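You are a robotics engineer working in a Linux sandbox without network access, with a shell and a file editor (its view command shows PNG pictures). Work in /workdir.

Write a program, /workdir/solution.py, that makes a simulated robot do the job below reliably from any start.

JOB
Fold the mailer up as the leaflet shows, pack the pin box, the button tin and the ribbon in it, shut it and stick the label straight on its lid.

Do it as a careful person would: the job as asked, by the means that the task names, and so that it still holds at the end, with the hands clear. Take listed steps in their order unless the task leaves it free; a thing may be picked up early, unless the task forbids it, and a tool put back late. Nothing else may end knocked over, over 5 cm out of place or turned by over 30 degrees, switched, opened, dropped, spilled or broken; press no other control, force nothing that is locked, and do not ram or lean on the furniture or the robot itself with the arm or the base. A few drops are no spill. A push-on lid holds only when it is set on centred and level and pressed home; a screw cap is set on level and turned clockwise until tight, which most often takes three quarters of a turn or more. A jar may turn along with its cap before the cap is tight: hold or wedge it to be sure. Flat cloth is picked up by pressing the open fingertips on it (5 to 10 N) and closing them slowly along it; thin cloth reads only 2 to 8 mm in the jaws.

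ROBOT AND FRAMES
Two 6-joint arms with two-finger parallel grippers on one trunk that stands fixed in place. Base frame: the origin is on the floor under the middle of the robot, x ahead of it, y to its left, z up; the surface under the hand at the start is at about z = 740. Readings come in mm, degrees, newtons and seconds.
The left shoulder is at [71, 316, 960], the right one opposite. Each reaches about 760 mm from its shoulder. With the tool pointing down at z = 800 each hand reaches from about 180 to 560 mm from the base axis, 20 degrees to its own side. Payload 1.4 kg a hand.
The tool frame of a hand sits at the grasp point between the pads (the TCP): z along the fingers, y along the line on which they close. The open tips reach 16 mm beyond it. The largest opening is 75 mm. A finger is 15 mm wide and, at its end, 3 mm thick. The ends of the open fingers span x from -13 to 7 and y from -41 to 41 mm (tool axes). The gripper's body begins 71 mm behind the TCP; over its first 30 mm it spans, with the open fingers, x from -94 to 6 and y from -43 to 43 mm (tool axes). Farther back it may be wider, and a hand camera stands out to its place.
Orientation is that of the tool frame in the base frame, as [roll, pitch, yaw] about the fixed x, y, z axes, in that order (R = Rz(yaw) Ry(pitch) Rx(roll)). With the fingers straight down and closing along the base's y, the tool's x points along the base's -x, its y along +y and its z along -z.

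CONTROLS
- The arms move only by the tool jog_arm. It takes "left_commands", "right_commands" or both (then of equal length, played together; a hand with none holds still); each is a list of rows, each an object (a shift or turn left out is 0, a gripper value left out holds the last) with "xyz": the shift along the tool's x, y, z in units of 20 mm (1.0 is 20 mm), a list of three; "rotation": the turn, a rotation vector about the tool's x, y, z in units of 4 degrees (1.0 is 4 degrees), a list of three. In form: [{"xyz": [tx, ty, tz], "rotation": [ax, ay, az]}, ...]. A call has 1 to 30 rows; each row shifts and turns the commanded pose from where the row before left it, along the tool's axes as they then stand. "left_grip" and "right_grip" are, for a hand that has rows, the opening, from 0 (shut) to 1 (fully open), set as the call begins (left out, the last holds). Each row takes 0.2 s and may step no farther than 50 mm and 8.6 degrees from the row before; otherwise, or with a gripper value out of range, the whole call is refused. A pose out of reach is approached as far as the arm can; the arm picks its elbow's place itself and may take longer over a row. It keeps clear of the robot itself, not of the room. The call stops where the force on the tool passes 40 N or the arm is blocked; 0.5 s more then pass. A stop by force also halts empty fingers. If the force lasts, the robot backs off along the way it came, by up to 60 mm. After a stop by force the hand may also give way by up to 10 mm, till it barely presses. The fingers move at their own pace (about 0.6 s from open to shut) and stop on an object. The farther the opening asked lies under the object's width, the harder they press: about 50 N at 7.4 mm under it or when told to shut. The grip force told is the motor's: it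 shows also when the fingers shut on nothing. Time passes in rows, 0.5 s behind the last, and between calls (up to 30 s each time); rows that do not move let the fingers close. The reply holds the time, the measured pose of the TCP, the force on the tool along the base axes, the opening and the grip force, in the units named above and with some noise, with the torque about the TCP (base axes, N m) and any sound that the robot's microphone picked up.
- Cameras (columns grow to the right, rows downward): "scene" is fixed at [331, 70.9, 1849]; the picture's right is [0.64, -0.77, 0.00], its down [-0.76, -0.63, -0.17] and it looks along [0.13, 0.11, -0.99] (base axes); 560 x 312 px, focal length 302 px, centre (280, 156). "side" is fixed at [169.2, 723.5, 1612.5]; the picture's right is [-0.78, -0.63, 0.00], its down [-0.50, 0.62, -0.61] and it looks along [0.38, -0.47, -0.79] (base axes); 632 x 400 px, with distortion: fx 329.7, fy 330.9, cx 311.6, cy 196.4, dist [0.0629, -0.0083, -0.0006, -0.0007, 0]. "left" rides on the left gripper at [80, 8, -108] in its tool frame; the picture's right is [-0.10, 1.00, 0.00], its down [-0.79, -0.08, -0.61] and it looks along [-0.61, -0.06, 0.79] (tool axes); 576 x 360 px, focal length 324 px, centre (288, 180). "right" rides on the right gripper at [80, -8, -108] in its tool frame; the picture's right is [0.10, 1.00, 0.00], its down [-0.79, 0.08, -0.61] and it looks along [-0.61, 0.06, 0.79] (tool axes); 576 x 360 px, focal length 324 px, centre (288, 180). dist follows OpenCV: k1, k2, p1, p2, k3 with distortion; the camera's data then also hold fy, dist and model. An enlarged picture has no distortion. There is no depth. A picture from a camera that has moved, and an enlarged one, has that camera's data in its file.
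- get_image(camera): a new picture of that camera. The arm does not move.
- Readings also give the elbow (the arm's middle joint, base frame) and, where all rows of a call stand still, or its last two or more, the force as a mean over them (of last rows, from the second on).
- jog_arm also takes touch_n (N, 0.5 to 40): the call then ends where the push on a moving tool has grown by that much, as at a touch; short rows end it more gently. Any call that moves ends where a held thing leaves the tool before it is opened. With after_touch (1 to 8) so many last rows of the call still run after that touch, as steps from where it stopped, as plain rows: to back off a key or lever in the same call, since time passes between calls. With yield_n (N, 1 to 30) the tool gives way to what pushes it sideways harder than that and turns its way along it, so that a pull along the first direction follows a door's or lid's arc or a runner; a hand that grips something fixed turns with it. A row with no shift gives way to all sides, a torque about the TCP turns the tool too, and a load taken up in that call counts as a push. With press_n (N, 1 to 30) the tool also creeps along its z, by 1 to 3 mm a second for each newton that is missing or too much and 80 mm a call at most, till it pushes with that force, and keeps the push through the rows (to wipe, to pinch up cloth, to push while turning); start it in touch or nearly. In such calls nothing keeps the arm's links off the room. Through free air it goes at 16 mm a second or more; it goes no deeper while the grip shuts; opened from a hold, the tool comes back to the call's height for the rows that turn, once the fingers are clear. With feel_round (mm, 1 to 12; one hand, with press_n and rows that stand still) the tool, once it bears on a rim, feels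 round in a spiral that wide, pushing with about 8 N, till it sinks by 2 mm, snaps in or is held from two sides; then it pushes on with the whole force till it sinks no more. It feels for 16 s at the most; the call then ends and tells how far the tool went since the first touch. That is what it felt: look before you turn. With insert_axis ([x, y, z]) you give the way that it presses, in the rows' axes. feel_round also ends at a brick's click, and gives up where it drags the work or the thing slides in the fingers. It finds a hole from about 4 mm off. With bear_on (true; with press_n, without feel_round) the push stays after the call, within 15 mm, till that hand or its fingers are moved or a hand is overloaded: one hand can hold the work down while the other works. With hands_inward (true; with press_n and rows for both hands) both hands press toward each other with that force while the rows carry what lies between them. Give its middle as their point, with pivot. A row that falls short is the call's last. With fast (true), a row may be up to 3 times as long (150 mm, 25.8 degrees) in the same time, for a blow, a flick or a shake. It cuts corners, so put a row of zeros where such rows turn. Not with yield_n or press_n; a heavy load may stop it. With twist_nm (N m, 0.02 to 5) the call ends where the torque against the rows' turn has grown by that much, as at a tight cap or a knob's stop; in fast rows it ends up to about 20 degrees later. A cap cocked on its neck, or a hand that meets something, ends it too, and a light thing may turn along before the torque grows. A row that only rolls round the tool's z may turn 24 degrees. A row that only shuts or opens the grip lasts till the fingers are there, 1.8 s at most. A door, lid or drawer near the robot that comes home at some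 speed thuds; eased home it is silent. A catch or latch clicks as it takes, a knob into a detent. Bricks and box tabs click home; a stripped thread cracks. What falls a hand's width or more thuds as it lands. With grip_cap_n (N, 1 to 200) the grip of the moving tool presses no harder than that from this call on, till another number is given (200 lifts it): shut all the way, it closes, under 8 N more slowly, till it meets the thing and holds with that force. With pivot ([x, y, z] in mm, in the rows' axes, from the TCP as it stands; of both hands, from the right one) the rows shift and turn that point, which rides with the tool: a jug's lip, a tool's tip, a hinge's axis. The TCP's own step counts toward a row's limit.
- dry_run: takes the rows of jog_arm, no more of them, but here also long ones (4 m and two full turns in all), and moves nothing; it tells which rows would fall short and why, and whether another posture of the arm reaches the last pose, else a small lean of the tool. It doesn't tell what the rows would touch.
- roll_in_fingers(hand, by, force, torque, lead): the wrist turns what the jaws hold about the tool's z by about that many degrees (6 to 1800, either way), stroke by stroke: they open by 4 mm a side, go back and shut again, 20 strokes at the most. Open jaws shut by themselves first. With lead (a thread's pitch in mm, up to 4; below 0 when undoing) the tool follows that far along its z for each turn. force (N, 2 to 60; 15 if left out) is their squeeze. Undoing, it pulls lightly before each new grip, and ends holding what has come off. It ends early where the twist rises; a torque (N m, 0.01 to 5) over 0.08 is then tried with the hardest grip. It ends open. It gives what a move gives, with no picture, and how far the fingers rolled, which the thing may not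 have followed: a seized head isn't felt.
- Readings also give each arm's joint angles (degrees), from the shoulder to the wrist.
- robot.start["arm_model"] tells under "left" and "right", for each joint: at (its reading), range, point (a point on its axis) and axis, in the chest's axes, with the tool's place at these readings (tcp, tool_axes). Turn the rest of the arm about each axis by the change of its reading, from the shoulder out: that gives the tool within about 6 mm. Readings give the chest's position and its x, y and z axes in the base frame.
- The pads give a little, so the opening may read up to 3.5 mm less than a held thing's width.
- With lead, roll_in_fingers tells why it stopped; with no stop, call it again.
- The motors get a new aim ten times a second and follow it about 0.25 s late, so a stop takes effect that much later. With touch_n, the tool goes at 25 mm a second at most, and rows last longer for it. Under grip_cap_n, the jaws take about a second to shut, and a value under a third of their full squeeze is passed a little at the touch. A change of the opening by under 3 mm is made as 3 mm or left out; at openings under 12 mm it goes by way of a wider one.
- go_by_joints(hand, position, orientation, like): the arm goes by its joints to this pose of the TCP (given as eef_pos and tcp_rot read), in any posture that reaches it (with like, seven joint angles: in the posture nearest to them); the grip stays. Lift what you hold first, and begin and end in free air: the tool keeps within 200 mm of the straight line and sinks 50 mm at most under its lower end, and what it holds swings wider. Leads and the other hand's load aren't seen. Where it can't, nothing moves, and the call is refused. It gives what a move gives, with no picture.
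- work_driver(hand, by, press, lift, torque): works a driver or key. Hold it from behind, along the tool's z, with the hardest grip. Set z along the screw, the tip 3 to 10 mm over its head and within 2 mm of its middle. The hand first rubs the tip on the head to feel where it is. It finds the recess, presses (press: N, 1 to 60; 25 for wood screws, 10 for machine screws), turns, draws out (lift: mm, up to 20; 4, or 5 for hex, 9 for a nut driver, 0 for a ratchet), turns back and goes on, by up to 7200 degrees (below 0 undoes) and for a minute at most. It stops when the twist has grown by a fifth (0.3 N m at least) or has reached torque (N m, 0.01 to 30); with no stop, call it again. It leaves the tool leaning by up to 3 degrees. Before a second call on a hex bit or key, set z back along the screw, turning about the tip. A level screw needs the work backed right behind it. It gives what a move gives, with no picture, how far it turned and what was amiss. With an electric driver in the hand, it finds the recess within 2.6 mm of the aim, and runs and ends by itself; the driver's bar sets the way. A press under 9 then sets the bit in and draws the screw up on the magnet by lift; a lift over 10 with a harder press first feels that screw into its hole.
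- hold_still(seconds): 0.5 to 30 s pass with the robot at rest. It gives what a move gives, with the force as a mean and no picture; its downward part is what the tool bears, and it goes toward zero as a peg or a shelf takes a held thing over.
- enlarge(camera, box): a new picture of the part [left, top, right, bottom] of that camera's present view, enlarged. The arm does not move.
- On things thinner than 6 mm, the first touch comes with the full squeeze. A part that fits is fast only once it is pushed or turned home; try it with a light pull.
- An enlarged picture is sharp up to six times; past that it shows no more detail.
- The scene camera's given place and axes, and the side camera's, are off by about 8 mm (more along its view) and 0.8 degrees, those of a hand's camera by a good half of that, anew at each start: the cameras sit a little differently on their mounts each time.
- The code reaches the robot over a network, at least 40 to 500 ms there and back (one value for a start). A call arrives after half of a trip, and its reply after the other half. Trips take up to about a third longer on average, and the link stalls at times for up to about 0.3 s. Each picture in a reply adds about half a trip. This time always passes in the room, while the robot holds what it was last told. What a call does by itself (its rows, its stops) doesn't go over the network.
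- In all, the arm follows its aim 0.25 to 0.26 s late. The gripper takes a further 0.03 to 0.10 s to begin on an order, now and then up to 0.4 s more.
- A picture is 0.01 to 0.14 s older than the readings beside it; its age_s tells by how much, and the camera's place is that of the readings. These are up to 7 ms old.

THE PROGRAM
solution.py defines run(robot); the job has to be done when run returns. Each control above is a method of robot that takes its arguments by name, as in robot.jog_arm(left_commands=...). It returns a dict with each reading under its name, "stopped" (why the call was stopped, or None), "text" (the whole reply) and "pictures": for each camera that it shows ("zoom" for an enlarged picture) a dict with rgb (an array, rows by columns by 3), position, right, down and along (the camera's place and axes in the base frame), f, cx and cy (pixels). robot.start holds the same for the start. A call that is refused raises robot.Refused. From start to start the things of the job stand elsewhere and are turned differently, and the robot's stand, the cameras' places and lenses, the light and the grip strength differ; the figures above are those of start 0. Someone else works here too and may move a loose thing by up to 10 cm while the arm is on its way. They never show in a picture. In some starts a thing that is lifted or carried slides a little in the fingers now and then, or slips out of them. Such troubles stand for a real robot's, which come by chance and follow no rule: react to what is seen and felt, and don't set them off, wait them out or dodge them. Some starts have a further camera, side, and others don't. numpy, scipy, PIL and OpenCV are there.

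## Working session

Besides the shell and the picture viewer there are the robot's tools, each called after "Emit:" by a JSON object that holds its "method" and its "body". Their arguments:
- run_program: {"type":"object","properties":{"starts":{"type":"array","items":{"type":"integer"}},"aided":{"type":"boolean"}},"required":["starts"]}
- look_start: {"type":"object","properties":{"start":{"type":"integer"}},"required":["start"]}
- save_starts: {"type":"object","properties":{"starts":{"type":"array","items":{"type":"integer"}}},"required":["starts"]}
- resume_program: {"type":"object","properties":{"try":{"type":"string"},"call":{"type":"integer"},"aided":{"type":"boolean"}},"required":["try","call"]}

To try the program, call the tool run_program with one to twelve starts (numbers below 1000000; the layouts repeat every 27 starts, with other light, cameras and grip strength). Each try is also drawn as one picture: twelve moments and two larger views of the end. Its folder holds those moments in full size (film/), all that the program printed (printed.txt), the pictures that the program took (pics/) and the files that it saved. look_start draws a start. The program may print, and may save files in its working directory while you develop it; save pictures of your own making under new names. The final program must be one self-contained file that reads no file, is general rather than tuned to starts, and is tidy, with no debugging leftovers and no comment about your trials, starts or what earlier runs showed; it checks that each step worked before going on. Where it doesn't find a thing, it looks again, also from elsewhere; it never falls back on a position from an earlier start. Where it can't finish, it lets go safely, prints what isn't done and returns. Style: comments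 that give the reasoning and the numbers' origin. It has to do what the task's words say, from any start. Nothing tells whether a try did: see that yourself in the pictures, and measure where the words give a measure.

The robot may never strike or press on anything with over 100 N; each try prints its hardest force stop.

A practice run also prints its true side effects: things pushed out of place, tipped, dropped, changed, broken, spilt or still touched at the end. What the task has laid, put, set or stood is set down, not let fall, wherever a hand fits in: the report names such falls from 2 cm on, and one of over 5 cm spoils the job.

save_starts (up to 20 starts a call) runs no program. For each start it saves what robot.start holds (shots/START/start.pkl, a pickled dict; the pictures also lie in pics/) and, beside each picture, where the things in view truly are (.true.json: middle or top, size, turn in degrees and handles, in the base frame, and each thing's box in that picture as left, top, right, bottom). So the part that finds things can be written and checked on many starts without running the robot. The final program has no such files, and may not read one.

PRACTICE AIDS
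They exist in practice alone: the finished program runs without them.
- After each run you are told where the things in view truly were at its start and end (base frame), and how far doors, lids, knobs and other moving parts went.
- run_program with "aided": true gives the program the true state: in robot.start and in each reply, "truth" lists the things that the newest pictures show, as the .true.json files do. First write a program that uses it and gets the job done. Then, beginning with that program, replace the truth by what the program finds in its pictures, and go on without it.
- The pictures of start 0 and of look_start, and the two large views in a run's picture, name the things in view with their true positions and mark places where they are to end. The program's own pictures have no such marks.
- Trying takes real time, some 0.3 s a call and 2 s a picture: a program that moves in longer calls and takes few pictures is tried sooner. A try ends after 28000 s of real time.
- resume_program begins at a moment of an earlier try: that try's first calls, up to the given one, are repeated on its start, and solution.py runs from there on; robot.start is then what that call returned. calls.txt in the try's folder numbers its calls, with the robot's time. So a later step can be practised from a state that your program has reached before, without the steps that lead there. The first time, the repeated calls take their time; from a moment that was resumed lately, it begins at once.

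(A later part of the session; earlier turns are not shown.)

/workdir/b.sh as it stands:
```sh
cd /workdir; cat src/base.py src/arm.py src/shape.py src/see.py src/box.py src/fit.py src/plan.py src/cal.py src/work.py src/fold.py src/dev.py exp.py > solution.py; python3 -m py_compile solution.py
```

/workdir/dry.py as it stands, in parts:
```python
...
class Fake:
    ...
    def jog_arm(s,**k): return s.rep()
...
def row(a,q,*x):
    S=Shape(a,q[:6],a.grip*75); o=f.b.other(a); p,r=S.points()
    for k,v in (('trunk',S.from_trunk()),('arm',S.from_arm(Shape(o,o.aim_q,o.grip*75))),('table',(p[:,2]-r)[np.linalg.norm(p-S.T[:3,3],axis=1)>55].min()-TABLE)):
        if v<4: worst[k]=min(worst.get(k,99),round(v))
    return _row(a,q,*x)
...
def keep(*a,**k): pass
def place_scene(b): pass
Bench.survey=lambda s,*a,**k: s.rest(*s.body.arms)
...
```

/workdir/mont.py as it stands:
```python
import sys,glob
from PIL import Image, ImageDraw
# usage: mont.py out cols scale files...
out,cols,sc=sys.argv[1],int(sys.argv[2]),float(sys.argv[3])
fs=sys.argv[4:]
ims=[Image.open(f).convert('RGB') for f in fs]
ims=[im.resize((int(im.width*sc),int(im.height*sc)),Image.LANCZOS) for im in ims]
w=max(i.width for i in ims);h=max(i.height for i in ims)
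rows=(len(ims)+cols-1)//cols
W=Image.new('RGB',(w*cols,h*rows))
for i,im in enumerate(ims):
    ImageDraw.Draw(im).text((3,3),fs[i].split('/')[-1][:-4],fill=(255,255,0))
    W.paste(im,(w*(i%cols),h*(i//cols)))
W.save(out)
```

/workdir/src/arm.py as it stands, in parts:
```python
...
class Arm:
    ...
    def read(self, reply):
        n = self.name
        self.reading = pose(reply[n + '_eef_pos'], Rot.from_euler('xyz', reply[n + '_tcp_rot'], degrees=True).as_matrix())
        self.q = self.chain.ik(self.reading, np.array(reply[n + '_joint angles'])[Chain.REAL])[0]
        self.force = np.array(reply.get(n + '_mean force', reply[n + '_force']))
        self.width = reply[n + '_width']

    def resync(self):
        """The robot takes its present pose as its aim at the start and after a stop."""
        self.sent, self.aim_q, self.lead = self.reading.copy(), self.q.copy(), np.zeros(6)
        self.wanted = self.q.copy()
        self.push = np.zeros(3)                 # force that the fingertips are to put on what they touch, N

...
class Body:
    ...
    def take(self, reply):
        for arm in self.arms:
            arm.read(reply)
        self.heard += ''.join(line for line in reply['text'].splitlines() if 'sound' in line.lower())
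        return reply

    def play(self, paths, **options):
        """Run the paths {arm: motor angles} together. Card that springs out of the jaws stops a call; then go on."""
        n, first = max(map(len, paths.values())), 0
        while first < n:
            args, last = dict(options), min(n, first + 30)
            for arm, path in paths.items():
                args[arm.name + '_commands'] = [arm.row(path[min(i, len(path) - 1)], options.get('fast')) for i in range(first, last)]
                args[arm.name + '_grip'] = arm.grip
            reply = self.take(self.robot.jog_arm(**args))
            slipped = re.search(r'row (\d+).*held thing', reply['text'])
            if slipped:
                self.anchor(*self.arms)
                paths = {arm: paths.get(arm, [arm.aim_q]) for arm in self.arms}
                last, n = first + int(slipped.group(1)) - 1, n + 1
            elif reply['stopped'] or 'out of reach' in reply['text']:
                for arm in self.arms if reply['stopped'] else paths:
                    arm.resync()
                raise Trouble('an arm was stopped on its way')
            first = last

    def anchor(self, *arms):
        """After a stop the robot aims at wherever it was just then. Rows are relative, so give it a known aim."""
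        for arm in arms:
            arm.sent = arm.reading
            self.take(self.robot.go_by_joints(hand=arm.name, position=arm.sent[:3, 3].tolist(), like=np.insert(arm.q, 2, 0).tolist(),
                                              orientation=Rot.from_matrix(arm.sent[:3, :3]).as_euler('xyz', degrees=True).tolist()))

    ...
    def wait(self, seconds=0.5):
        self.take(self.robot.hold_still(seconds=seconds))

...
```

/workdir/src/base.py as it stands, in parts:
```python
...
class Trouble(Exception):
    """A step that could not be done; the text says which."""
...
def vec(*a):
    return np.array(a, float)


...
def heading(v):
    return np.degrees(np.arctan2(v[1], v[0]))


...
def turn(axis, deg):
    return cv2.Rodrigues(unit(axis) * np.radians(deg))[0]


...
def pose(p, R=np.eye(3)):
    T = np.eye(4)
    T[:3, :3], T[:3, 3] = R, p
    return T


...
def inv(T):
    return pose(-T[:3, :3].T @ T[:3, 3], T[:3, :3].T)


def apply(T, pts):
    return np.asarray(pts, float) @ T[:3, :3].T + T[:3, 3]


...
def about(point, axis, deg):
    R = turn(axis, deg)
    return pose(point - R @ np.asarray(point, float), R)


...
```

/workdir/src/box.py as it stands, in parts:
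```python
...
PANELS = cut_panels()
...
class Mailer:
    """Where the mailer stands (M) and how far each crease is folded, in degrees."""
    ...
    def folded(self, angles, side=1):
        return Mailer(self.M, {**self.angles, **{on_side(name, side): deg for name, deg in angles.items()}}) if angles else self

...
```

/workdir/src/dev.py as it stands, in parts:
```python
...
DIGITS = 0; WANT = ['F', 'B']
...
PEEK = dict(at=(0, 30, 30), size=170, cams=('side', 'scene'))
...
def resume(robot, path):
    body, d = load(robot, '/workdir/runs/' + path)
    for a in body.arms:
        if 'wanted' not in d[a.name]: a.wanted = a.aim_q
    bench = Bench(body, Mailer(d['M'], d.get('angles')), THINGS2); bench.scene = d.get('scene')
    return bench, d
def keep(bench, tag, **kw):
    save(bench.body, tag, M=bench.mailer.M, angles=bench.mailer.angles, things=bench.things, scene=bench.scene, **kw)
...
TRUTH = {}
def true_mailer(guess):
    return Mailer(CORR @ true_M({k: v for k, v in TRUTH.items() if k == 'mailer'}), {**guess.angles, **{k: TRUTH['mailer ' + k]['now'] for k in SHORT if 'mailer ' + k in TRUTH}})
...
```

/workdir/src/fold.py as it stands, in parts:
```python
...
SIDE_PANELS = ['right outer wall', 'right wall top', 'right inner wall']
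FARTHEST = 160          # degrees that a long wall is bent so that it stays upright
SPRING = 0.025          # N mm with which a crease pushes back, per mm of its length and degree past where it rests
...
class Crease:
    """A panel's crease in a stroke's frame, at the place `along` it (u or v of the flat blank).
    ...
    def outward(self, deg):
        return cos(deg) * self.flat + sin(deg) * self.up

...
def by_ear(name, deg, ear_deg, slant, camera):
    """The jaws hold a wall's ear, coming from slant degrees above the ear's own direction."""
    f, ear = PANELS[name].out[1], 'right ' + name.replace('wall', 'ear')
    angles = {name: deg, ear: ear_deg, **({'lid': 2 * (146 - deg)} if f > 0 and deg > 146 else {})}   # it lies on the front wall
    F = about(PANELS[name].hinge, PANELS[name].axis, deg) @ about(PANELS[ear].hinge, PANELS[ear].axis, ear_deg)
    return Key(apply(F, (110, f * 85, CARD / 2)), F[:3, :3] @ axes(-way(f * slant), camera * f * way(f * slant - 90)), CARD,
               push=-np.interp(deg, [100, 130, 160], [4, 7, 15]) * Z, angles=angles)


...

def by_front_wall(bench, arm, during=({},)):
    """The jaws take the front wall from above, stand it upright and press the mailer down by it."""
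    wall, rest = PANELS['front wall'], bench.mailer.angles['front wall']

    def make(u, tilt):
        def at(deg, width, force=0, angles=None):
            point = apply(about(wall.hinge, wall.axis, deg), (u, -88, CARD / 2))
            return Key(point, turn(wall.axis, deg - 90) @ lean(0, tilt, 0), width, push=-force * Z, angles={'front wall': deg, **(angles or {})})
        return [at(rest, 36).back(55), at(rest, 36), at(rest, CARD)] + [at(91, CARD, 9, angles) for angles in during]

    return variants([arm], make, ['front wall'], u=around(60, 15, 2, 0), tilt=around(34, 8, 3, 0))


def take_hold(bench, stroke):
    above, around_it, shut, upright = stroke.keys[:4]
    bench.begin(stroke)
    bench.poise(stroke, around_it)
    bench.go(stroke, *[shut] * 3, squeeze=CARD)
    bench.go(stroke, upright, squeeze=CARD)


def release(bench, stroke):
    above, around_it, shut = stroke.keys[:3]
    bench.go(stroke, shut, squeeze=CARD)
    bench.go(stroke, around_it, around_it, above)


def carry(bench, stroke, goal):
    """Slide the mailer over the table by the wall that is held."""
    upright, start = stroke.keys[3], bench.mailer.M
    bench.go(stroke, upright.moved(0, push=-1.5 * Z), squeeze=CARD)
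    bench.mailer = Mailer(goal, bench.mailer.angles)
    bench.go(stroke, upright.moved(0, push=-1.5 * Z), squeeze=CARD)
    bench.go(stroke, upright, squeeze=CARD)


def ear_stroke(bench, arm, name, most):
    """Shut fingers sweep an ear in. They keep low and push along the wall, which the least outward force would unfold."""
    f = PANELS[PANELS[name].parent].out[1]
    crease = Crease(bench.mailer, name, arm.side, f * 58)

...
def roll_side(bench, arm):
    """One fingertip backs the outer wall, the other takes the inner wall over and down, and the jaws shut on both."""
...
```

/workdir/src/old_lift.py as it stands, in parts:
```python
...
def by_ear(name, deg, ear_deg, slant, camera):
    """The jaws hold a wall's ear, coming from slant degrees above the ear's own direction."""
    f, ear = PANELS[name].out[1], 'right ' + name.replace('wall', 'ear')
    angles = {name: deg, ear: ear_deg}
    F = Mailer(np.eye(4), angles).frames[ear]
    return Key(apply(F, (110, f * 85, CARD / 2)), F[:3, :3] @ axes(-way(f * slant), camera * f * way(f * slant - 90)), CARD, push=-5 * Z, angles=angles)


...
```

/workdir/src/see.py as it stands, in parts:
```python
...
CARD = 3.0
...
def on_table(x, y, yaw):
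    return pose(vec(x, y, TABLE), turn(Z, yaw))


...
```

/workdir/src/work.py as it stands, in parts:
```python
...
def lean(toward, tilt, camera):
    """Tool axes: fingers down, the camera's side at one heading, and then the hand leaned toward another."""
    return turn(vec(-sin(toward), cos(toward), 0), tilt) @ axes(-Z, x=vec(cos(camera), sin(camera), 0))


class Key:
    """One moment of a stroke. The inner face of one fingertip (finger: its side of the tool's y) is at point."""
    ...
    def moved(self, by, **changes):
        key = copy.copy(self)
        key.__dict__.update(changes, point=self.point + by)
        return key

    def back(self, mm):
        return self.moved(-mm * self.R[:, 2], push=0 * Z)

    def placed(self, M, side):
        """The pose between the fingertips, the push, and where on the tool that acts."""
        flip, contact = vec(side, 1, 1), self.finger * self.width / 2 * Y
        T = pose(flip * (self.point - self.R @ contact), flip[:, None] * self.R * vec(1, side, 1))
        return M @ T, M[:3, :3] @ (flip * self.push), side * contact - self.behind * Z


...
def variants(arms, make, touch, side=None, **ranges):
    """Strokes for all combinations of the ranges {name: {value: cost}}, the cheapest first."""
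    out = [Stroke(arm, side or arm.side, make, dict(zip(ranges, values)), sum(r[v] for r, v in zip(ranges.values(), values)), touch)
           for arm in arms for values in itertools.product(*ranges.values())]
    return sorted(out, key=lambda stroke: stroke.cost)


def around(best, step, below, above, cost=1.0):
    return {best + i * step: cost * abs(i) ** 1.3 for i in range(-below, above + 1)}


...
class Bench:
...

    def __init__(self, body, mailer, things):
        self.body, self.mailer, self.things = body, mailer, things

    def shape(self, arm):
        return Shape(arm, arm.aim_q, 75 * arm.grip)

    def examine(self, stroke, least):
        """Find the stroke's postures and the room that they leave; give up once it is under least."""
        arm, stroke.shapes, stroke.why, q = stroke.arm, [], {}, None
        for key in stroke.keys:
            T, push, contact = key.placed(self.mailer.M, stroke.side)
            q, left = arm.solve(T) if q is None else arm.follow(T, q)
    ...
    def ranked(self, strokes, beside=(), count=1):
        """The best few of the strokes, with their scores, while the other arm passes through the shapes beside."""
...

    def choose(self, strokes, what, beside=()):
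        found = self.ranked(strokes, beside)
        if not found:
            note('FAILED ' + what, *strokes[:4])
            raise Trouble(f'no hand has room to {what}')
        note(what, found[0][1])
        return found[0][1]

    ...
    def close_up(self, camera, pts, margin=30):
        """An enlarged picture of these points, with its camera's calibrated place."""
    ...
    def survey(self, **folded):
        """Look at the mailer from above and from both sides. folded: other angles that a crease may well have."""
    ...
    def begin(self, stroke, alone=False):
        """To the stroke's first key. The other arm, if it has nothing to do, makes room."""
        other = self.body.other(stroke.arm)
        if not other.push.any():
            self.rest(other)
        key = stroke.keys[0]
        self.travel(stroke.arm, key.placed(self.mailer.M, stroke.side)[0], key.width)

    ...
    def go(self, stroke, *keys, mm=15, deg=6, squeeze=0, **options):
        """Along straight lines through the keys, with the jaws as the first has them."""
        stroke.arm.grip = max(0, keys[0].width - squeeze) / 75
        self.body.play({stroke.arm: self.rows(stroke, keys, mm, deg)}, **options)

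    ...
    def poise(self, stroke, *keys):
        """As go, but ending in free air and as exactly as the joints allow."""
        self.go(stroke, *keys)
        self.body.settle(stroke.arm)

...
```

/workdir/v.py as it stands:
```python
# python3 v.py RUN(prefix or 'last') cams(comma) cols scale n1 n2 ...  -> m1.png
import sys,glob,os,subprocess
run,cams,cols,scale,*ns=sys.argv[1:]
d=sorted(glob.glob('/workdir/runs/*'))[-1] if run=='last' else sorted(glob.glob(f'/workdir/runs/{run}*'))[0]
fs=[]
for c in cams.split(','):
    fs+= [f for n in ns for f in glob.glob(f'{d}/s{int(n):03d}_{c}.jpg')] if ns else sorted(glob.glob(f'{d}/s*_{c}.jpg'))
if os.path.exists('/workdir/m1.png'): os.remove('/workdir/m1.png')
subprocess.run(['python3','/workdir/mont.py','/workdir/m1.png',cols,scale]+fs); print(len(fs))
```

```bash
cd /workdir && head -16 runs/061_start2/printed.txt | cut -c1-220; python3 v.py last side 3 0.8 $(ls runs/061_start2/s*_side.jpg | head -3 | sed 's/.*\/s\([0-9]*\)_.*/\1/')
```

```text
  * hold left {'u': 60, 'tilt': 34} {'card': 9}
<317> at [390.  -1.] -90 err 0.9 -0.1 -0.1 tip -1 | F=74(71) B=76(79) rfe=25 lfe=-11 rbe=-15 lbe=-16(-14) RI=21 LI=19
  * fold the back wall left (48, -1, array([[ 76,84,93, 101, 110, 118, 126, 135, 143, 152, 160], [-16, -16, -16, -23, -23, -30, -37, -37, -44, -51, -51]])) {'table': 7, 'reach': 14}
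[327] shut tip [109.   63.6  33.5] w 2.0 f [ 0.2 -0.1 -0.8]: F=71 B=78 LID=-0 lfe=-12 lbe=-15 LI=18 | M -0.7 1.1 -1.0 
[331] held tip [98.9 21.4 33.3] w 2.3 f [  0.3   0.1 -15.3]: F=71 B=151 lfe=-12 lbe=-48 LO=3 LI=18 | M 2.7 -15.0 -5.7 tilt 3 
<339> at [372.  10.] -103 err -0.5 -0.0 -0.3 tip -1 | F=74 B=90 rfe=24 lfe=-12 rbe=-23 lbe=-16 RI=20 LI=18
SAVED b call 340
  * hold left {'u': 60, 'tilt': 34} {'card': 9}
[351] held tip [ 60.4 -48.7  40.6] w 2.6 f [-0.  -0.  -8.6]: F=90 B=89 lfe=-12 lbe=-14 LO=0 LT=1 LI=18 | M 1.1 -0.4 -0.1 
[356] carried tip [ 61.9 -48.8  41.6] w 2.6 f [-0.  -0.3 -8.4]: F=90 B=88 rfe=24 lfe=-12 lbe=-14 LT=1 LI=18 | M -2.5 -0.3 -0.3 
  * fold the right front ear right {'toward': -13, 'tilt': 56} {'card': -3}
[364] [ 66.5 -19.4  10.4] [-2.9 -1.3  0. ] tip [ 61.7 -23.2  15.4] w 0.0 f [-1.2 -0.6 -0.2]: F=90 B=88 rfe=150 lfe=-12 rbe=-23 lbe=-14 LT=1 | M -0.1 0.7 0.2 
  * fold the right back ear right {'toward': -28, 'tilt': 56} {'card': -2}
[376] [65.  21.6 11.5] [-2.9  1.3 -0. ] tip [57.1 23.5 18.3] w 0.0 f [0.6 0.8 1.3]: F=90 B=81 rfe=89 lfe=-12 rbe=148 LT=1 rw=-1 | M -0.2 0.3 0.2 
  * raise the right outer wall right {'toward': -15, 'tilt': 55, 'roll': -90} {'card': 5}
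[387] [155.   0.  40.] tip [159.9   2.   37.3] w 0.0 f [-1.6 -0.4  0.2]: F=90 rfe=88 lfe=-12 rbe=87 RO=29 RT=5 LT=1 RI=30 rw=-1 | M -0.3 0.4 0.2 
3
```

View /workdir/m1.png

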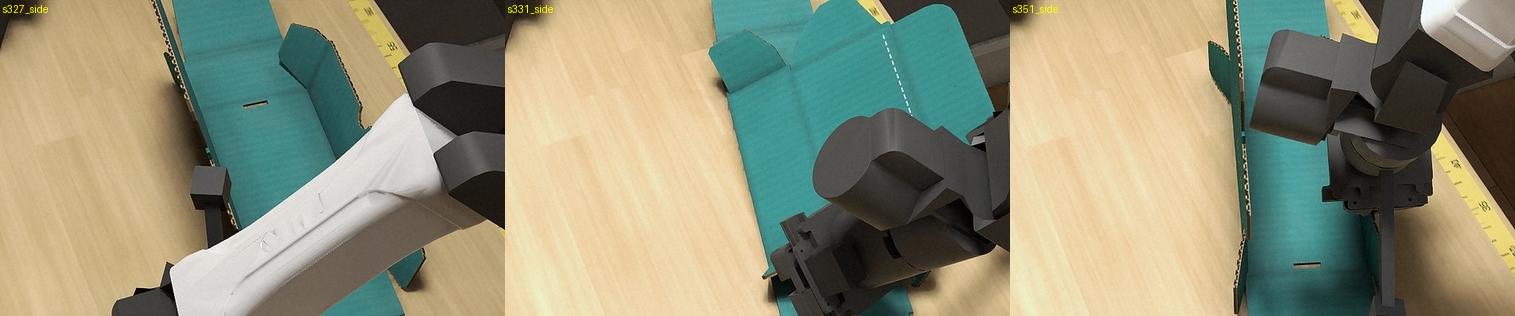

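```bash
cd /workdir
cat >> src/dev.py <<'E'
def zoom(bench, cam, at, size=12):
    pic = bench.close_up(cam, apply(bench.mailer.M, [at]), size); cv2.imwrite(f's{bench.body.robot.n:03d}_z.jpg', pic.rgb[..., ::-1])
E
cat > exp.py <<'E'
def run(robot):
    global DIGITS; DIGITS = 1
    bench, d = resume(robot, '061_start2/r.pkl'); L, R = arms = bench.body.arms
    PEEK.update(at=(90, 0, 40), size=70, cams=('side',))
    zoom(bench, 'left', (87, 0, 3))
    global peek; pk = peek; n = [0]
    def peek(*a):
        n[0] += 1
        if n[0] == 2: zoom(bench, 'left', (30, 0, 78), 16)
        if n[0] == 3: zoom(bench, 'left', (42, 0, 37), 16)
    stroke, key = roll_side(bench, R); peek = pk
    key = Key((89.5, 26, 12), lean(-90, 44, -90), 14).moved(0, behind=79)
    bench.go(stroke, *[key.moved(8 * Z)] * 3); zoom(bench, 'left', (87, 0, 3))
    bench.go(stroke, key.moved(0, push=-5 * Z), mm=3)
    for w, f in ((14, 8), (14, 13), (14, 18), (6, 18), (13, 18), (6, 18)):
        k = key.moved(0, push=vec(0, 0, -f), width=w)
        bench.go(stroke, *[k] * 5, grip_cap_n=200); peek(bench, f'{w} {f} {R.force}', stroke); zoom(bench, 'left', (87, 0, 3))
    zoom(bench, 'left', (90, 44, 60))
    keep(bench, 's', how=d['how'])
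    bench.go(stroke, key, squeeze=4)
    bench.go(stroke, *[key.moved(15 * Z, width=50, push=0 * Z)] * 3, grip_cap_n=200); peek(bench, f'open', stroke)
E
sed -i 's/^def place_scene(b): pass/def place_scene(b): pass\ndef zoom(*a): pass/' dry.py; sh b.sh; python3 dry.py
```

```text
  * roll the side right {'pitch': 42, 'v': 15} {'reach': 10}
dry ok 0.2 s
```

Emit:
{"method": "resume_program", "body": {"try": "061_start2", "call": 396, "aided": true}}

```text
start 2: the program crashed; ended at 776 s after 23 calls; force stops 1, the hardest at 40 N; side effects: mailer front is still touched; mailer right side is still touched; mailer right inner is still touched; mailer right roll is still touched; picture: runs/062_start2/film.png
truly, at the start (base frame, mm): mailer middle [342.0, -5.0, 741.0], turned -86.0 degrees; pin box middle [394.0, 351.0, 756.0], turned 142.0 degrees; mailer inside top [346.0, -5.0, 743.0], turned -86.0 degrees; button tin middle [448.0, 407.0, 756.0], turned 124.0 degrees; ribbon middle [339.0, 294.0, 756.0], turned 156.0 degrees; label middle [576.0, -270.0, 815.0], turned -113.0 degrees; mailer front wall middle [263.0, -11.0, 741.0], turned to 0.0 degrees (shut 90.0, open 0.0); mailer right front ear middle [273.0, -122.0, 741.0], turned to -0.0 degrees (shut 90.0, open 0.0); mailer right outer wall middle [351.0, -129.0, 741.0], turned to -0.0 degrees (shut 90.0, open 0.0); mailer left front ear middle [256.0, 100.0, 741.0], turned to -0.0 degrees (shut 90.0, open 0.0); mailer back wall middle [422.0, 1.0, 741.0], turned to -0.0 degrees (shut 90.0, open 0.0); mailer right wall top middle [354.0, -162.0, 741.0], turned to -0.0 degrees (shut 90.0, open 0.0); mailer left outer wall middle [333.0, 119.0, 741.0], turned to -0.0 degrees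 (shut 90.0, open 0.0); mailer right back ear middle [428.0, -110.0, 741.0], turned to 0.0 degrees (shut 90.0, open 0.0); mailer right inner wall middle [356.0, -195.0, 741.0], turned to -0.0 degrees (shut 90.0, open 0.0); mailer left wall top middle [330.0, 153.0, 741.0], turned to -0.0 degrees (shut 90.0, open 0.0)
truly, at the end (base frame, mm): mailer middle [387.0, 11.0, 742.0], turned -88.0 degrees; pin box middle [394.0, 351.0, 756.0], turned 142.0 degrees; mailer inside top [391.0, 11.0, 743.0], turned -88.0 degrees; button tin middle [448.0, 407.0, 756.0], turned 124.0 degrees; ribbon middle [339.0, 294.0, 756.0], turned 156.0 degrees; label middle [576.0, -270.0, 815.0], turned -113.0 degrees; mailer right outer wall middle [390.0, -83.0, 772.0], turned to 90.0 degrees (shut 90.0, open 0.0); mailer right inner wall middle [390.0, -75.0, 776.0], turned to 110.4 degrees (shut 90.0, open 0.0); mailer right back ear middle [422.0, -78.0, 773.0], turned to 89.5 degrees (shut 90.0, open 0.0); mailer right wall top middle [390.0, -79.0, 804.0], turned to 66.0 degrees (shut 90.0, open 0.0); mailer right front ear middle [362.0, -80.0, 771.0], turned to 89.5 degrees (shut 90.0, open 0.0); mailer left front ear middle [330.0, 120.0, 771.0], turned to -11.6 degrees (shut 90.0, open 0.0); mailer front wall middle [338.0, 9.0, 772.0], turned to 89.9 degrees (shut 90.0, open 0.0); mailer left outer wall middle [383.0, 135.0, 742.0], turned to 0.4 degrees (shut 90.0, open 0.0); mailer back wall middle [441.0, 12.0, 772.0], turned to 81.0 degrees (shut 90.0, open 0.0); mailer right lid wing middle [457.0, -91.0, 848.0], turned to -0.7 degrees (shut 90.0, open 0.0)
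truly, parts that move: mailer front wall turns from 90 (shut) to 0 (open) degrees: 0 at the start, 0 to 91.1 on the way, 89.9 at the end; mailer right front ear turns from 90 (shut) to 0 (open) degrees: -0 at the start, -0 to 150 on the way, 89.5 at the end; mailer right outer wall turns from 90 (shut) to 0 (open) degrees: -0 at the start, -0.2 to 90.4 on the way, 90 at the end; mailer left front ear turns from 90 (shut) to 0 (open) degrees: -0 at the start, -11.6 to -0 on the way, -11.6 at the end; mailer back wall turns from 90 (shut) to 0 (open) degrees: -0 at the start, -0 to 151.2 on the way, 81 at the end; mailer right wall top turns from 90 (shut) to 0 (open) degrees: -0 at the start, -0 to 66 on the way, 66 at the end; mailer left outer wall turns from 90 (shut) to 0 (open) degrees: -0 at the start, -0 to 3.3 on the way, 0.4 at the end; mailer right back ear turns from 90 (shut) to 0 (open) degrees: 0 at the start, -22.9 to 148 on the way, 89.5 at the end
  * roll the side right {'pitch': 42, 'v': 15} {'reach': 10}
   (407) stopped in row 3 (right hand): the held thing left the tool; the commanded pose is now the measured one
[414] 14 8 [-1.1 -0.2 11.5] tip [88.7 26.4 15.9] w 12.9 f [ -1.3   2.5 -12.8]: F=90.1 B=81.0 rfe=89.8 lfe=-11.6 rbe=89.9 RO=90.3 RT=55.0 RI=120.4 rw=-0.7 | M -0.8 1.6 0.9 
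[417] 14 13 [-1.2  0.8 17.6] tip [88.4 26.7 16.5] w 12.9 f [ -1.2   2.2 -18. ]: F=90.0 B=81.0 rfe=89.7 lfe=-11.6 rbe=89.7 RO=90.2 RT=57.1 RI=118.5 rw=-0.7 | M -0.8 1.6 0.9 
   (419) stopped in row 5 (right hand): the force on the tool passed its limit at 40 N (the readings are from after the stop); the commanded pose is now the measured one
Traceback (most recent call last):
  File "solution.py", line 1577, in run
    bench.go(stroke, *[k] * 5, grip_cap_n=200); peek(bench, f'{w} {f} {R.force}', stroke); zoom(bench, 'left', (87, 0, 3))
    ~~~~~~~~^^^^^^^^^^^^^^^^^^^^^^^^^^^^^^^^^^
  File "solution.py", line 1140, in go
    self.body.play({stroke.arm: self.rows(stroke, keys, mm, deg)}, **options)
    ~~~~~~~~~~~~~~^^^^^^^^^^^^^^^^^^^^^^^^^^^^^^^^^^^^^^^^^^^^^^^^^^^^^^^^^^^
  File "solution.py", line 319, in play
    raise Trouble('an arm was stopped on its way')
<run_path>.Trouble: an arm was stopped on its way
```

```bash
cd /workdir && python3 v.py last z 3 0.9; tail -3 runs/062_start2/calls.txt | cut -c1-900; ls runs/062_start2
```

```text
6
417 772.8 s enlarge
418 773.2 s enlarge
419 775.6 s jog_arm
calls.txt
film
film.png
pics
printed.txt
s397_z.jpg
s402_z.jpg
s404_z.jpg
s411_z.jpg
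s414_side.jpg
s415_z.jpg
s417_side.jpg
s418_z.jpg
solution.py
```

View /workdir/m1.png

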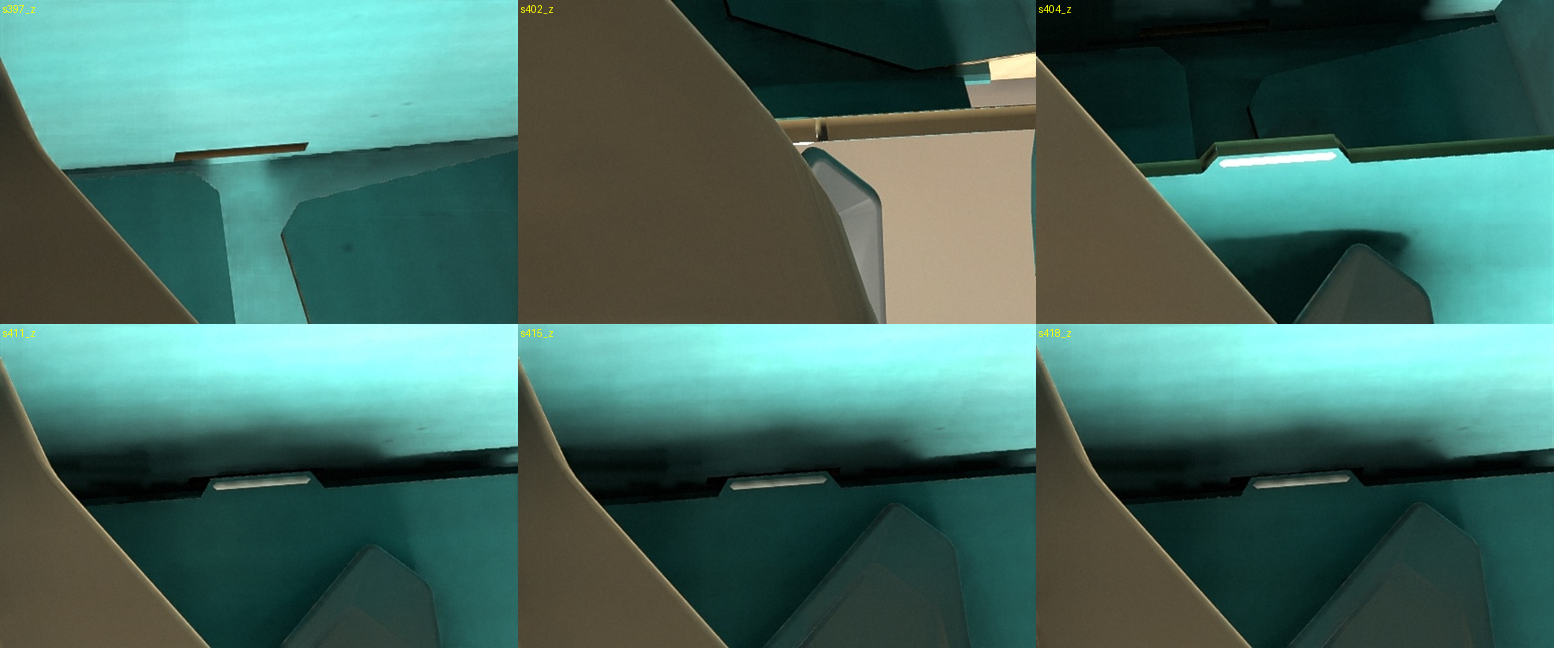

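```bash
cd /workdir && python3 - <<'E'
s=open('/workdir/src/arm.py').read()
a=s.index('    def play('); b=s.index('    def anchor(')
s=s[:a]+'''    def play(self, paths, **options):
        """Run the paths {arm: motor angles} together.

        Card that springs out of the jaws stops a call, and so may the jolt when it gives under a push; then go on."""
        n, first, jolts = max(map(len, paths.values())), 0, 0
        while first < n:
            args, last = dict(options), min(n, first + 30)
            for arm, path in paths.items():
                args[arm.name + '_commands'] = [arm.row(path[min(i, len(path) - 1)], options.get('fast')) for i in range(first, last)]
                args[arm.name + '_grip'] = arm.grip
            reply = self.take(self.robot.jog_arm(**args))
            stop = re.search(r'row (\\d+) \\((\\w+) hand\\): the (held thing|force)', reply['text'])
            jolts += bool(stop) and stop[3] == 'force'
            if stop and (stop[3] != 'force' or jolts < 3 and np.linalg.norm(getattr(self, stop[2]).push) > 10):
                self.anchor(*self.arms)
                paths = {arm: paths.get(arm, [arm.aim_q]) for arm in self.arms}
                last, n = first + int(stop[1]) - 1, n + 2
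            elif reply['stopped'] or 'out of reach' in reply['text']:
                self.anchor(*self.arms)
                for arm in self.arms:
                    arm.resync()
                raise Trouble('an arm was stopped on its way')
            first = last

'''+s[b:]
open('/workdir/src/arm.py','w').write(s)
E
cat > exp.py <<'E'
def run(robot):
    global DIGITS; DIGITS = 1
    bench, d = resume(robot, '061_start2/r.pkl'); L, R = arms = bench.body.arms
    PEEK.update(at=(90, 0, 40), size=70, cams=('side',))
    global peek; pk = peek
    def peek(*a): pass
    stroke, key = roll_side(bench, R); peek = pk
    key = Key((89.5, 26, 12), lean(-90, 44, -90), 15).moved(0, behind=79)
    bench.go(stroke, *[key.moved(8 * Z)] * 3)
    def tw(deg, f):
        T = about(vec(89.5, 0, 65), Y, -deg) @ pose(key.point, key.R)
        return key.moved(T[:3, 3] - key.point, R=T[:3, :3], push=-f * Z)
    bench.go(stroke, tw(-3, 4), mm=3)
    for deg, f in ((-3, 10), (0, 15), (6, 15), (12, 15), (16, 15), (16, 22)):
        bench.go(stroke, *[tw(deg, f)] * 4, deg=2); peek(bench, f'{deg} {f} {R.force}', stroke); zoom(bench, 'left', (87, 0, 3))
    zoom(bench, 'left', (90, 44, 60))
    keep(bench, 's', how=d['how'])
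    bench.go(stroke, tw(8, 0), key)
    bench.go(stroke, *[key.moved(15 * Z, width=50, push=0 * Z)] * 3, grip_cap_n=200); peek(bench, f'open', stroke)
E
sh b.sh; python3 dry.py
```

```text
  * roll the side right {'pitch': 42, 'v': 15} {'reach': 10}
dry ok 0.3 sTIGHT before 16 15 [0. 0. 0.] tip [104.2  25.9  14. ] w 15.0 f [0. 0. 0.] {'arm': 0}
TIGHT before 16 22 [0. 0. 0.] tip [104.2  25.9  14. ] w 15.0 f [0. 0. 0.] {'arm': 0}
TIGHT before open tip [89.6 25.9 26.9] w 50.0 f [0. 0. 0.] {'arm': 2}
```

Emit:
{"method": "resume_program", "body": {"try": "061_start2", "call": 396, "aided": true}}

```text
start 2: the program ran to its end; ended at 796 s after 41 calls; force stops 0; side effects: mailer front is still touched; picture: runs/063_start2/film.png
truly, at the start (base frame, mm): mailer middle [342.0, -5.0, 741.0], turned -86.0 degrees; pin box middle [394.0, 351.0, 756.0], turned 142.0 degrees; mailer inside top [346.0, -5.0, 743.0], turned -86.0 degrees; button tin middle [448.0, 407.0, 756.0], turned 124.0 degrees; ribbon middle [339.0, 294.0, 756.0], turned 156.0 degrees; label middle [576.0, -270.0, 815.0], turned -113.0 degrees; mailer front wall middle [263.0, -11.0, 741.0], turned to 0.0 degrees (shut 90.0, open 0.0); mailer right front ear middle [273.0, -122.0, 741.0], turned to -0.0 degrees (shut 90.0, open 0.0); mailer right outer wall middle [351.0, -129.0, 741.0], turned to -0.0 degrees (shut 90.0, open 0.0); mailer left front ear middle [256.0, 100.0, 741.0], turned to -0.0 degrees (shut 90.0, open 0.0); mailer back wall middle [422.0, 1.0, 741.0], turned to -0.0 degrees (shut 90.0, open 0.0); mailer right wall top middle [354.0, -162.0, 741.0], turned to -0.0 degrees (shut 90.0, open 0.0); mailer left outer wall middle [333.0, 119.0, 741.0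], turned to -0.0 degrees (shut 90.0, open 0.0); mailer right back ear middle [428.0, -110.0, 741.0], turned to 0.0 degrees (shut 90.0, open 0.0); mailer right inner wall middle [356.0, -195.0, 741.0], turned to -0.0 degrees (shut 90.0, open 0.0); mailer left wall top middle [330.0, 153.0, 741.0], turned to -0.0 degrees (shut 90.0, open 0.0)
truly, at the end (base frame, mm): mailer middle [387.0, 10.0, 742.0], turned -88.0 degrees; pin box middle [394.0, 351.0, 756.0], turned 142.0 degrees; mailer inside top [391.0, 10.0, 743.0], turned -88.0 degrees; button tin middle [448.0, 407.0, 756.0], turned 124.0 degrees; ribbon middle [339.0, 294.0, 756.0], turned 156.0 degrees; label middle [576.0, -270.0, 815.0], turned -113.0 degrees; mailer right inner wall middle [390.0, -76.0, 774.0], turned to 99.7 degrees (shut 90.0, open 0.0); mailer right outer wall middle [390.0, -83.0, 772.0], turned to 89.6 degrees (shut 90.0, open 0.0); mailer right back ear middle [418.0, -79.0, 771.0], turned to 89.4 degrees (shut 90.0, open 0.0); mailer right wall top middle [390.0, -80.0, 803.0], turned to 79.5 degrees (shut 90.0, open 0.0); mailer right front ear middle [362.0, -81.0, 771.0], turned to 89.4 degrees (shut 90.0, open 0.0); mailer left front ear middle [329.0, 119.0, 770.0], turned to -11.6 degrees (shut 90.0, open 0.0); mailer front wall middle [338.0, 9.0, 772.0], turned to 90.0 degrees (shut 90.0, open 0.0); mailer right lid wing middle [442.0, -92.0, 850.0], turned to -0.7 degrees (shut 90.0, open 0.0); mailer left outer wall middle [382.0, 134.0, 742.0], turned to 0.5 degrees (shut 90.0, open 0.0); mailer back wall middle [436.0, 12.0, 772.0], turned to 88.5 degrees (shut 90.0, open 0.0)
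truly, parts that move: mailer front wall turns from 90 (shut) to 0 (open) degrees: 0 at the start, 0 to 90.1 on the way, 90 at the end; mailer right front ear turns from 90 (shut) to 0 (open) degrees: -0 at the start, -0 to 92.4 on the way, 89.4 at the end; mailer right outer wall turns from 90 (shut) to 0 (open) degrees: -0 at the start, -0 to 90.5 on the way, 89.6 at the end; mailer left front ear turns from 90 (shut) to 0 (open) degrees: -0 at the start, -11.6 to -0 on the way, -11.6 at the end; mailer back wall turns from 90 (shut) to 0 (open) degrees: -0 at the start, -0 to 88.5 on the way, 88.5 at the end; mailer right wall top turns from 90 (shut) to 0 (open) degrees: -0 at the start, -0 to 80.4 on the way, 79.5 at the end; mailer left outer wall turns from 90 (shut) to 0 (open) degrees: -0 at the start, -0 to 0.6 on the way, 0.5 at the end; mailer right back ear turns from 90 (shut) to 0 (open) degrees: 0 at the start, 0 to 90.8 on the way, 89.4 at the end
  * roll the side right {'pitch': 42, 'v': 15} {'reach': 10}
   (404) stopped in row 3 (right hand): the held thing left the tool; the commanded pose is now the measured one
[410] -3 10 [-0.1  2.3 13.9] tip [88.1 25.7 16.4] w 13.9 f [ -1.7   2.3 -15.2]: F=90.0 B=81.0 rfe=89.6 lfe=-11.6 rbe=89.6 RO=90.1 RT=56.2 RI=117.9 rw=-0.7 | M -1.1 1.8 1.1 
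[413] 0 15 [-2.8 -1.7 19.1] tip [87.2 25.1 14.6] w 13.9 f [ -0.    1.4 -17.4]: F=89.9 B=81.0 rfe=89.5 lfe=-11.6 rbe=89.5 RO=90.0 RT=70.1 RI=105.6 rw=-0.7 | M -1.0 1.8 1.1 
[416] 6 15 [-3.  -3.  18.1] tip [87.6 24.8 14.5] w 15.2 f [  1.3   1.2 -16.1]: F=89.9 B=81.0 rfe=92.4 lfe=-11.6 rbe=90.8 RO=90.5 LO=0.5 RT=69.4 RI=106.3 rw=-0.7 | M -1.1 1.8 1.1 
   (418) stopped in row 4 (right hand): the held thing left the tool; the commanded pose is now the measured one
[422] 12 15 [-2.8 -1.2 17.6] tip [92.4 26.2 13.7] w 16.5 f [  1.4   0.3 -14.4]: F=89.9 B=81.5 rfe=90.0 lfe=-11.6 rbe=90.0 RO=90.4 LO=0.6 RT=78.9 RI=101.4 rw=-0.7 | M -1.1 2.5 1.0 
   (424) heard: click
[425] 16 15 [-4.2 -3.6 17.5] tip [93.2 25.9 13.4] w 17.8 f [  2.5  -1.  -10.6]: F=89.9 B=81.8 rfe=90.0 lfe=-11.6 rbe=90.1 RO=90.4 LO=0.6 RT=80.3 RI=100.1 rw=-0.7 | M -1.1 2.5 1.0 
[428] 16 22 [-3.1 -2.3 23.7] tip [92.4 25.6 13.9] w 18.2 f [  2.2  -0.2 -19.1]: F=89.9 B=82.0 rfe=90.0 lfe=-11.6 rbe=90.1 RO=90.4 LO=0.5 RT=80.3 RI=100.0 rw=-0.7 | M -1.1 2.5 1.0 
SAVED s call 431
   (432) stopped in row 6 (right hand): the held thing left the tool; the commanded pose is now the measured one
[437] open tip [88.9 26.1 26.9] w 50.5 f [-0.2  0.8 -0.3]: F=90.0 B=88.5 rfe=89.4 lfe=-11.6 rbe=89.4 RO=89.6 LO=0.5 RT=79.5 RI=99.7 rw=-0.7 | M -1.1 2.5 1.0
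```

```bash
cd /workdir
python3 - <<'E'
s=open('/workdir/src/fold.py').read()
i=s.index('def by_front_wall')
s=s[:i]+'''def by_front_wall(bench, arm, during=({},)):
    """The jaws take the front wall from above, stand it upright and press the mailer down by it."""
    wall, rest = PANELS['front wall'], bench.mailer.angles['front wall']

    def make(u, tilt):
        def at(deg, width, force=0, angles=None):
            point = apply(about(wall.hinge, wall.axis, deg), (u, -88, CARD / 2))
            return Key(point, turn(wall.axis, deg - 90) @ lean(0, tilt, 0), width, push=-force * Z, angles={'front wall': deg, **(angles or {})})
        return [at(rest, 36).back(55), at(rest, 36), at(rest, CARD)] + [at(90, CARD, 9, angles) for angles in during]

    return variants([arm], make, ['front wall'], u=around(55, 10, 3, 1), tilt=around(34, 8, 3, 0))


def take_hold(bench, stroke):
    above, around_it, shut, upright = stroke.keys[:4]
    bench.begin(stroke)
    bench.poise(stroke, around_it)
    bench.go(stroke, *[shut] * 3, squeeze=CARD)
    bench.go(stroke, upright, squeeze=CARD)
    bench.mailer, bench.holder = bench.mailer.folded(upright.angles, stroke.side), stroke
    bench.follow_holder()


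def release(bench):
    stroke, bench.holder = bench.holder, None
    above, around_it, shut = stroke.keys[:3]
    bench.go(stroke, shut, squeeze=CARD)
    bench.go(stroke, around_it, around_it, above)
    bench.mailer = bench.mailer.folded(above.angles, stroke.side)


def carry(bench, goal):
    """Slide the mailer over the table by the wall that is held."""
    stroke = bench.holder
    upright = stroke.keys[3]
    bench.go(stroke, upright.moved(0, push=-Z), squeeze=CARD)
    bench.mailer = Mailer(goal, bench.mailer.angles)
    bench.go(stroke, upright.moved(0, push=-Z), squeeze=CARD)
    bench.go(stroke, upright, squeeze=CARD)
    bench.follow_holder()


def fold_ear(bench, arm, name, most=140):
    """Shut fingers sweep an ear in. They keep low and bear down on it, as the least outward force would unfold its wall."""
    f = PANELS[PANELS[name].parent].out[1]
    crease = Crease(bench.mailer, name, arm.side, f * 59)

    def make(toward, tilt):
        R = lean(toward, tilt, toward - 90)
        behind = crease.key(crease.rest, 36, R).moved(-14 * crease.outward(crease.rest + 90))
        sweep = [crease.key(deg, 37, R, lean_on=-np.interp(deg, [90, 125], [0, 0.4])) for deg in np.linspace(crease.rest, most, 7)]
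        sweep = [key.moved(0, push=0.85 * key.push - 0.45 * np.linalg.norm(key.push) * Z) for key in sweep]
        home = [crease.key(deg, radius, R).moved(0, push=0 * Z, angles={name: max(deg, 85)}) for deg, radius in ((most - 20, 37), (90, 38), (60, 43))]
        return [behind.moved(40 * X + 20 * Z), behind] + sweep + home + [home[-1].back(50)]

    stroke = bench.choose(variants([arm], make, [name], toward=around(-20 if f > 0 else -5, 8, 2, 1), tilt=around(56, 6, 2, 0)), 'fold the ' + name)
    keys = stroke.keys
    bench.begin(stroke)
    bench.poise(stroke, keys[1])
    bench.go(stroke, *keys[2:9], mm=10)
    bench.body.wait(5); peek(bench, f'{keys[8].point} {keys[8].push}', stroke)
    bench.go(stroke, *keys[9:], mm=10)
    bench.mailer = bench.mailer.folded({name: 85}, arm.side)


def raise_side(bench, arm):
    """Shut fingers lift the inner wall's edge, slide on to the outer wall and push that upright."""
    names = SIDE_PANELS
    crease = Crease(bench.mailer, names[0], arm.side, 0)

    def make(toward, tilt, roll):
        R = lean(toward, tilt, toward + roll)
        keys = [Key((u, 0, z), R, 0) for u, z in ((255, 45), (235, 5), (198, 5), (188, 30), (155, 40))]
        keys += [crease.key(deg, 42, R) for deg in (65, 80, 90)]
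        return keys + [Key((u, 0, z), R, 0, angles={names[0]: 50}) for u, z in ((150, 45), (190, 90))]

    stroke = bench.choose(variants([arm], make, names, toward=around(0, 15, 2, 2), tilt=around(55, 6, 2, 0), roll=around(-90, 30, 0, 2)), 'raise the ' + names[0])
    keys = stroke.keys
    bench.begin(stroke)
    bench.poise(stroke, keys[1])
    bench.go(stroke, *keys[2:8], mm=10)
    bench.body.wait(4); peek(bench, f'{keys[7].point}', stroke)
    bench.go(stroke, *keys[8:])
    bench.mailer = bench.mailer.folded({names[0]: 50}, arm.side)


def straddle(outer, top, inner, height, radius, force, pitch, v):
    """One fingertip on the outer wall at this height, the other on the inner wall at this radius."""
    angles = dict(zip(SIDE_PANELS, (outer, top, inner)))
    frames = Mailer(np.eye(4), angles).frames
    a, b = (apply(frames[name], vec(PANELS[name].at + r, 0, 0)) for name, r in ((SIDE_PANELS[0], height), (SIDE_PANELS[2], radius)))
    R = turn(Y, heading((a[0] - b[0], b[2] - a[2]))) @ lean(-90, pitch, -90)
    return Key((a + b) / 2 + v * Y, R, np.linalg.norm(a - b), angles=angles, push=-force * Z)


LATCHED = dict(zip(SIDE_PANELS + ['right front ear', 'right back ear', 'front wall', 'back wall'], (90, 80, 100, 90, 90, 90, 90)))


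def roll_side(bench, arm):
    """One fingertip backs the outer wall while the other takes the inner wall over and down.

    That leaves the tab above its slot, as the narrow wall top bends less than the inner wall. So the palm presses on
    the wall top, and the hand twists till the inner fingertip has the tab home; shut jaws would hold it back."""
    def pressing(twist, force, lift=0, width=15):
        T = about(vec(89.5, 0, 65), Y, -twist) @ pose(vec(89.5, 25, 12 + lift), lean(-90, 44, -90))
        return Key(T[:3, 3], T[:3, :3], width, push=-force * Z, angles=LATCHED).moved(0, behind=PALM)

    def make(pitch, v):
        keys = [straddle(*step, pitch, v) for step in (
            (80, 10, 40, 48, 40, 0), (83, 30, 60, 48, 40, 2), (85, 45, 75, 46, 40, 2), (86, 55, 90, 33, 40, 3), (88, 65, 100, 22, 42, 3))]
        return [keys[0].moved(by * X, angles={}) for by in (110, 60)] + keys + [pressing(7, 16), pressing(0, 0, 10, 40), pressing(0, 0, 70, 40)]

    stroke = bench.choose(variants([arm], make, list(LATCHED)[:5], pitch=around(42, 6, 4, 0), v=around(15, 8, 3, 0)), 'roll the side')
    *rolling, _, opened, away = stroke.keys
    bench.begin(stroke)
    for key in rolling[2:]:
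        bench.go(stroke, key, mm=8)
    bench.body.heard = ''
    for force in (15, 18, 20):
        bench.go(stroke, *[pressing(0, 0, 8)] * 3)
        bench.go(stroke, pressing(-3, 4), *[pressing(-3, 10)] * 3, *[pressing(0, force)] * 5, mm=3)
        for twist in (6, 12, 16, 16, 8, 18):
            bench.go(stroke, *[pressing(twist, force)] * 4, deg=2)
            if 'click' in bench.body.heard:
                break
        heard = bench.body.heard; peek(bench, f'{twist} {force}', stroke)
        bench.go(stroke, pressing(4, 0), pressing(0, 0, 4))
        if 'click' in heard:
            break
    bench.go(stroke, opened, opened, away)
    bench.mailer = bench.mailer.folded(LATCHED, arm.side)
'''
s=s.replace("FARTHEST = 160          # degrees that a long wall is bent so that it stays upright","FARTHEST = 155          # a crease ends at 150 degrees, and a wall has to be bent that far to stay upright")
s=s.replace("np.interp(deg, [100, 130, 160], [4, 7, 15])","np.interp(deg, [100, 130, 155], [4, 7, 11])")
s=s.replace("    angles = {name: deg, ear: ear_deg, **({'lid': 2 * (146 - deg)} if f > 0 and deg > 146 else {})}   # it lies on the front wall\n","    angles = {name: deg, ear: ear_deg}\n")
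open('/workdir/src/fold.py','w').write(s)
s=open('/workdir/src/shape.py').read()
s=s.replace("PLATE =","PALM = 79                                   # the fingers' carriers bridge the jaws this far behind the tips\nPLATE =",1)
open('/workdir/src/shape.py','w').write(s)
s=open('/workdir/src/arm.py').read()
s=s.replace("if 'sound' in line.lower())","if line.startswith('heard'))")
open('/workdir/src/arm.py','w').write(s)
s=open('/workdir/src/work.py').read()
s=s.replace("""body, mailer, things

""","""body, mailer, things
        self.holder = None                      # the stroke of a hand that has the mailer in its jaws

    def follow_holder(self):
        \"\"\"The mailer goes where the hand that holds it goes.\"\"\"
        if self.holder:
            held, now = self.holder.keys[3].placed(np.eye(4), self.holder.side)[0], self.holder.arm.now
            yaw = heading((now @ inv(held))[:, 1]) - 90
            self.mailer = Mailer(on_table(*(now[:3, 3] - turn(Z, yaw) @ held[:3, 3])[:2], yaw), self.mailer.angles)

""",1)
s=s.replace("""    def choose(self, strokes, what, beside=()):
        found = self.ranked(strokes, beside)""","""    def choose(self, strokes, what):
        self.follow_holder()
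        found = self.ranked(strokes, [self.shape(arm) for arm in self.body.arms if arm.push.any()])""")
open('/workdir/src/work.py','w').write(s)
E
cat >> src/dev.py <<'E'
def look(bench):
    bench.survey()
    if TRUTH: bench.mailer = Mailer(true_mailer(bench.mailer).M, bench.mailer.angles)
E
cat > exp.py <<'E'
def run(robot):
    bench, d = resume(robot, '061_start2/b.pkl'); L, R = arms = bench.body.arms
    PEEK.update(cams=('side',), size=130)
    def grab(arm): take_hold(bench, bench.choose(by_front_wall(bench, arm), 'hold'))
    ears = ('right front ear', 'right back ear')
    grab(L); carry(bench, on_table(390, 0, -90))
    for ear in ears: fold_ear(bench, R, ear)
    release(bench); look(bench); grab(R)
    for ear in ears: fold_ear(bench, L, ear)
    raise_side(bench, L); release(bench); look(bench); keep(bench, 'e'); grab(L)
    raise_side(bench, R); roll_side(bench, R); release(bench); look(bench); grab(R)
    roll_side(bench, L); release(bench); look(bench); keep(bench, 'box')
E
sh b.sh; python3 dry.py
```

```text
  * hold left {'u': 55, 'tilt': 34} {'card': 14}
  * fold the right front ear right {'toward': -21, 'tilt': 56} {'card': -2}
  * fold the right back ear right {'toward': -36, 'tilt': 56} {'card': -1}
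  * hold right {'u': 55, 'tilt': 34} {'card': 15}
  * fold the right front ear left {'toward': -13, 'tilt': 56} {'things': -5, 'card': -3}
  * fold the right back ear left {'toward': -36, 'tilt': 56} {'things': 12, 'card': -1}
  * raise the right outer wall left {'toward': 0, 'tilt': 49, 'roll': -90} {'things': -7, 'card': -3}
  * hold left {'u': 55, 'tilt': 34} {'card': 9}
  * raise the right outer wall right {'toward': 0, 'tilt': 55, 'roll': -90} {'card': 1}
  * roll the side right {'pitch': 42, 'v': 15} {'touched': 8, 'reach': 9, 'card': 0, 'arm': 5}
  * hold right {'u': 55, 'tilt': 34} {'card': 10}
  * roll the side left {'pitch': 42, 'v': 15} {'touched': 8, 'reach': 7, 'card': 0, 'arm': 5}
dry ok 5.7 sTIGHT before 18 15 tip [105.9  24.9  14.6] w 15.0 f [0. 0. 0.] {'arm': -4}
TIGHT before 18 18 tip [105.9  24.9  14.6] w 15.0 f [0. 0. 0.] {'arm': -4}
TIGHT before 18 20 tip [105.9  24.9  14.6] w 15.0 f [0. 0. 0.] {'arm': -4}
TIGHT before 18 15 tip [105.9  24.9  14.6] w 15.0 f [-0.  0.  0.] {'arm': -3}
TIGHT before 18 18 tip [105.9  24.9  14.6] w 15.0 f [-0.  0.  0.] {'arm': -3}
TIGHT before 18 20 tip [105.9  24.9  14.6] w 15.0 f [-0.  0.  0.] {'arm': -3}
```

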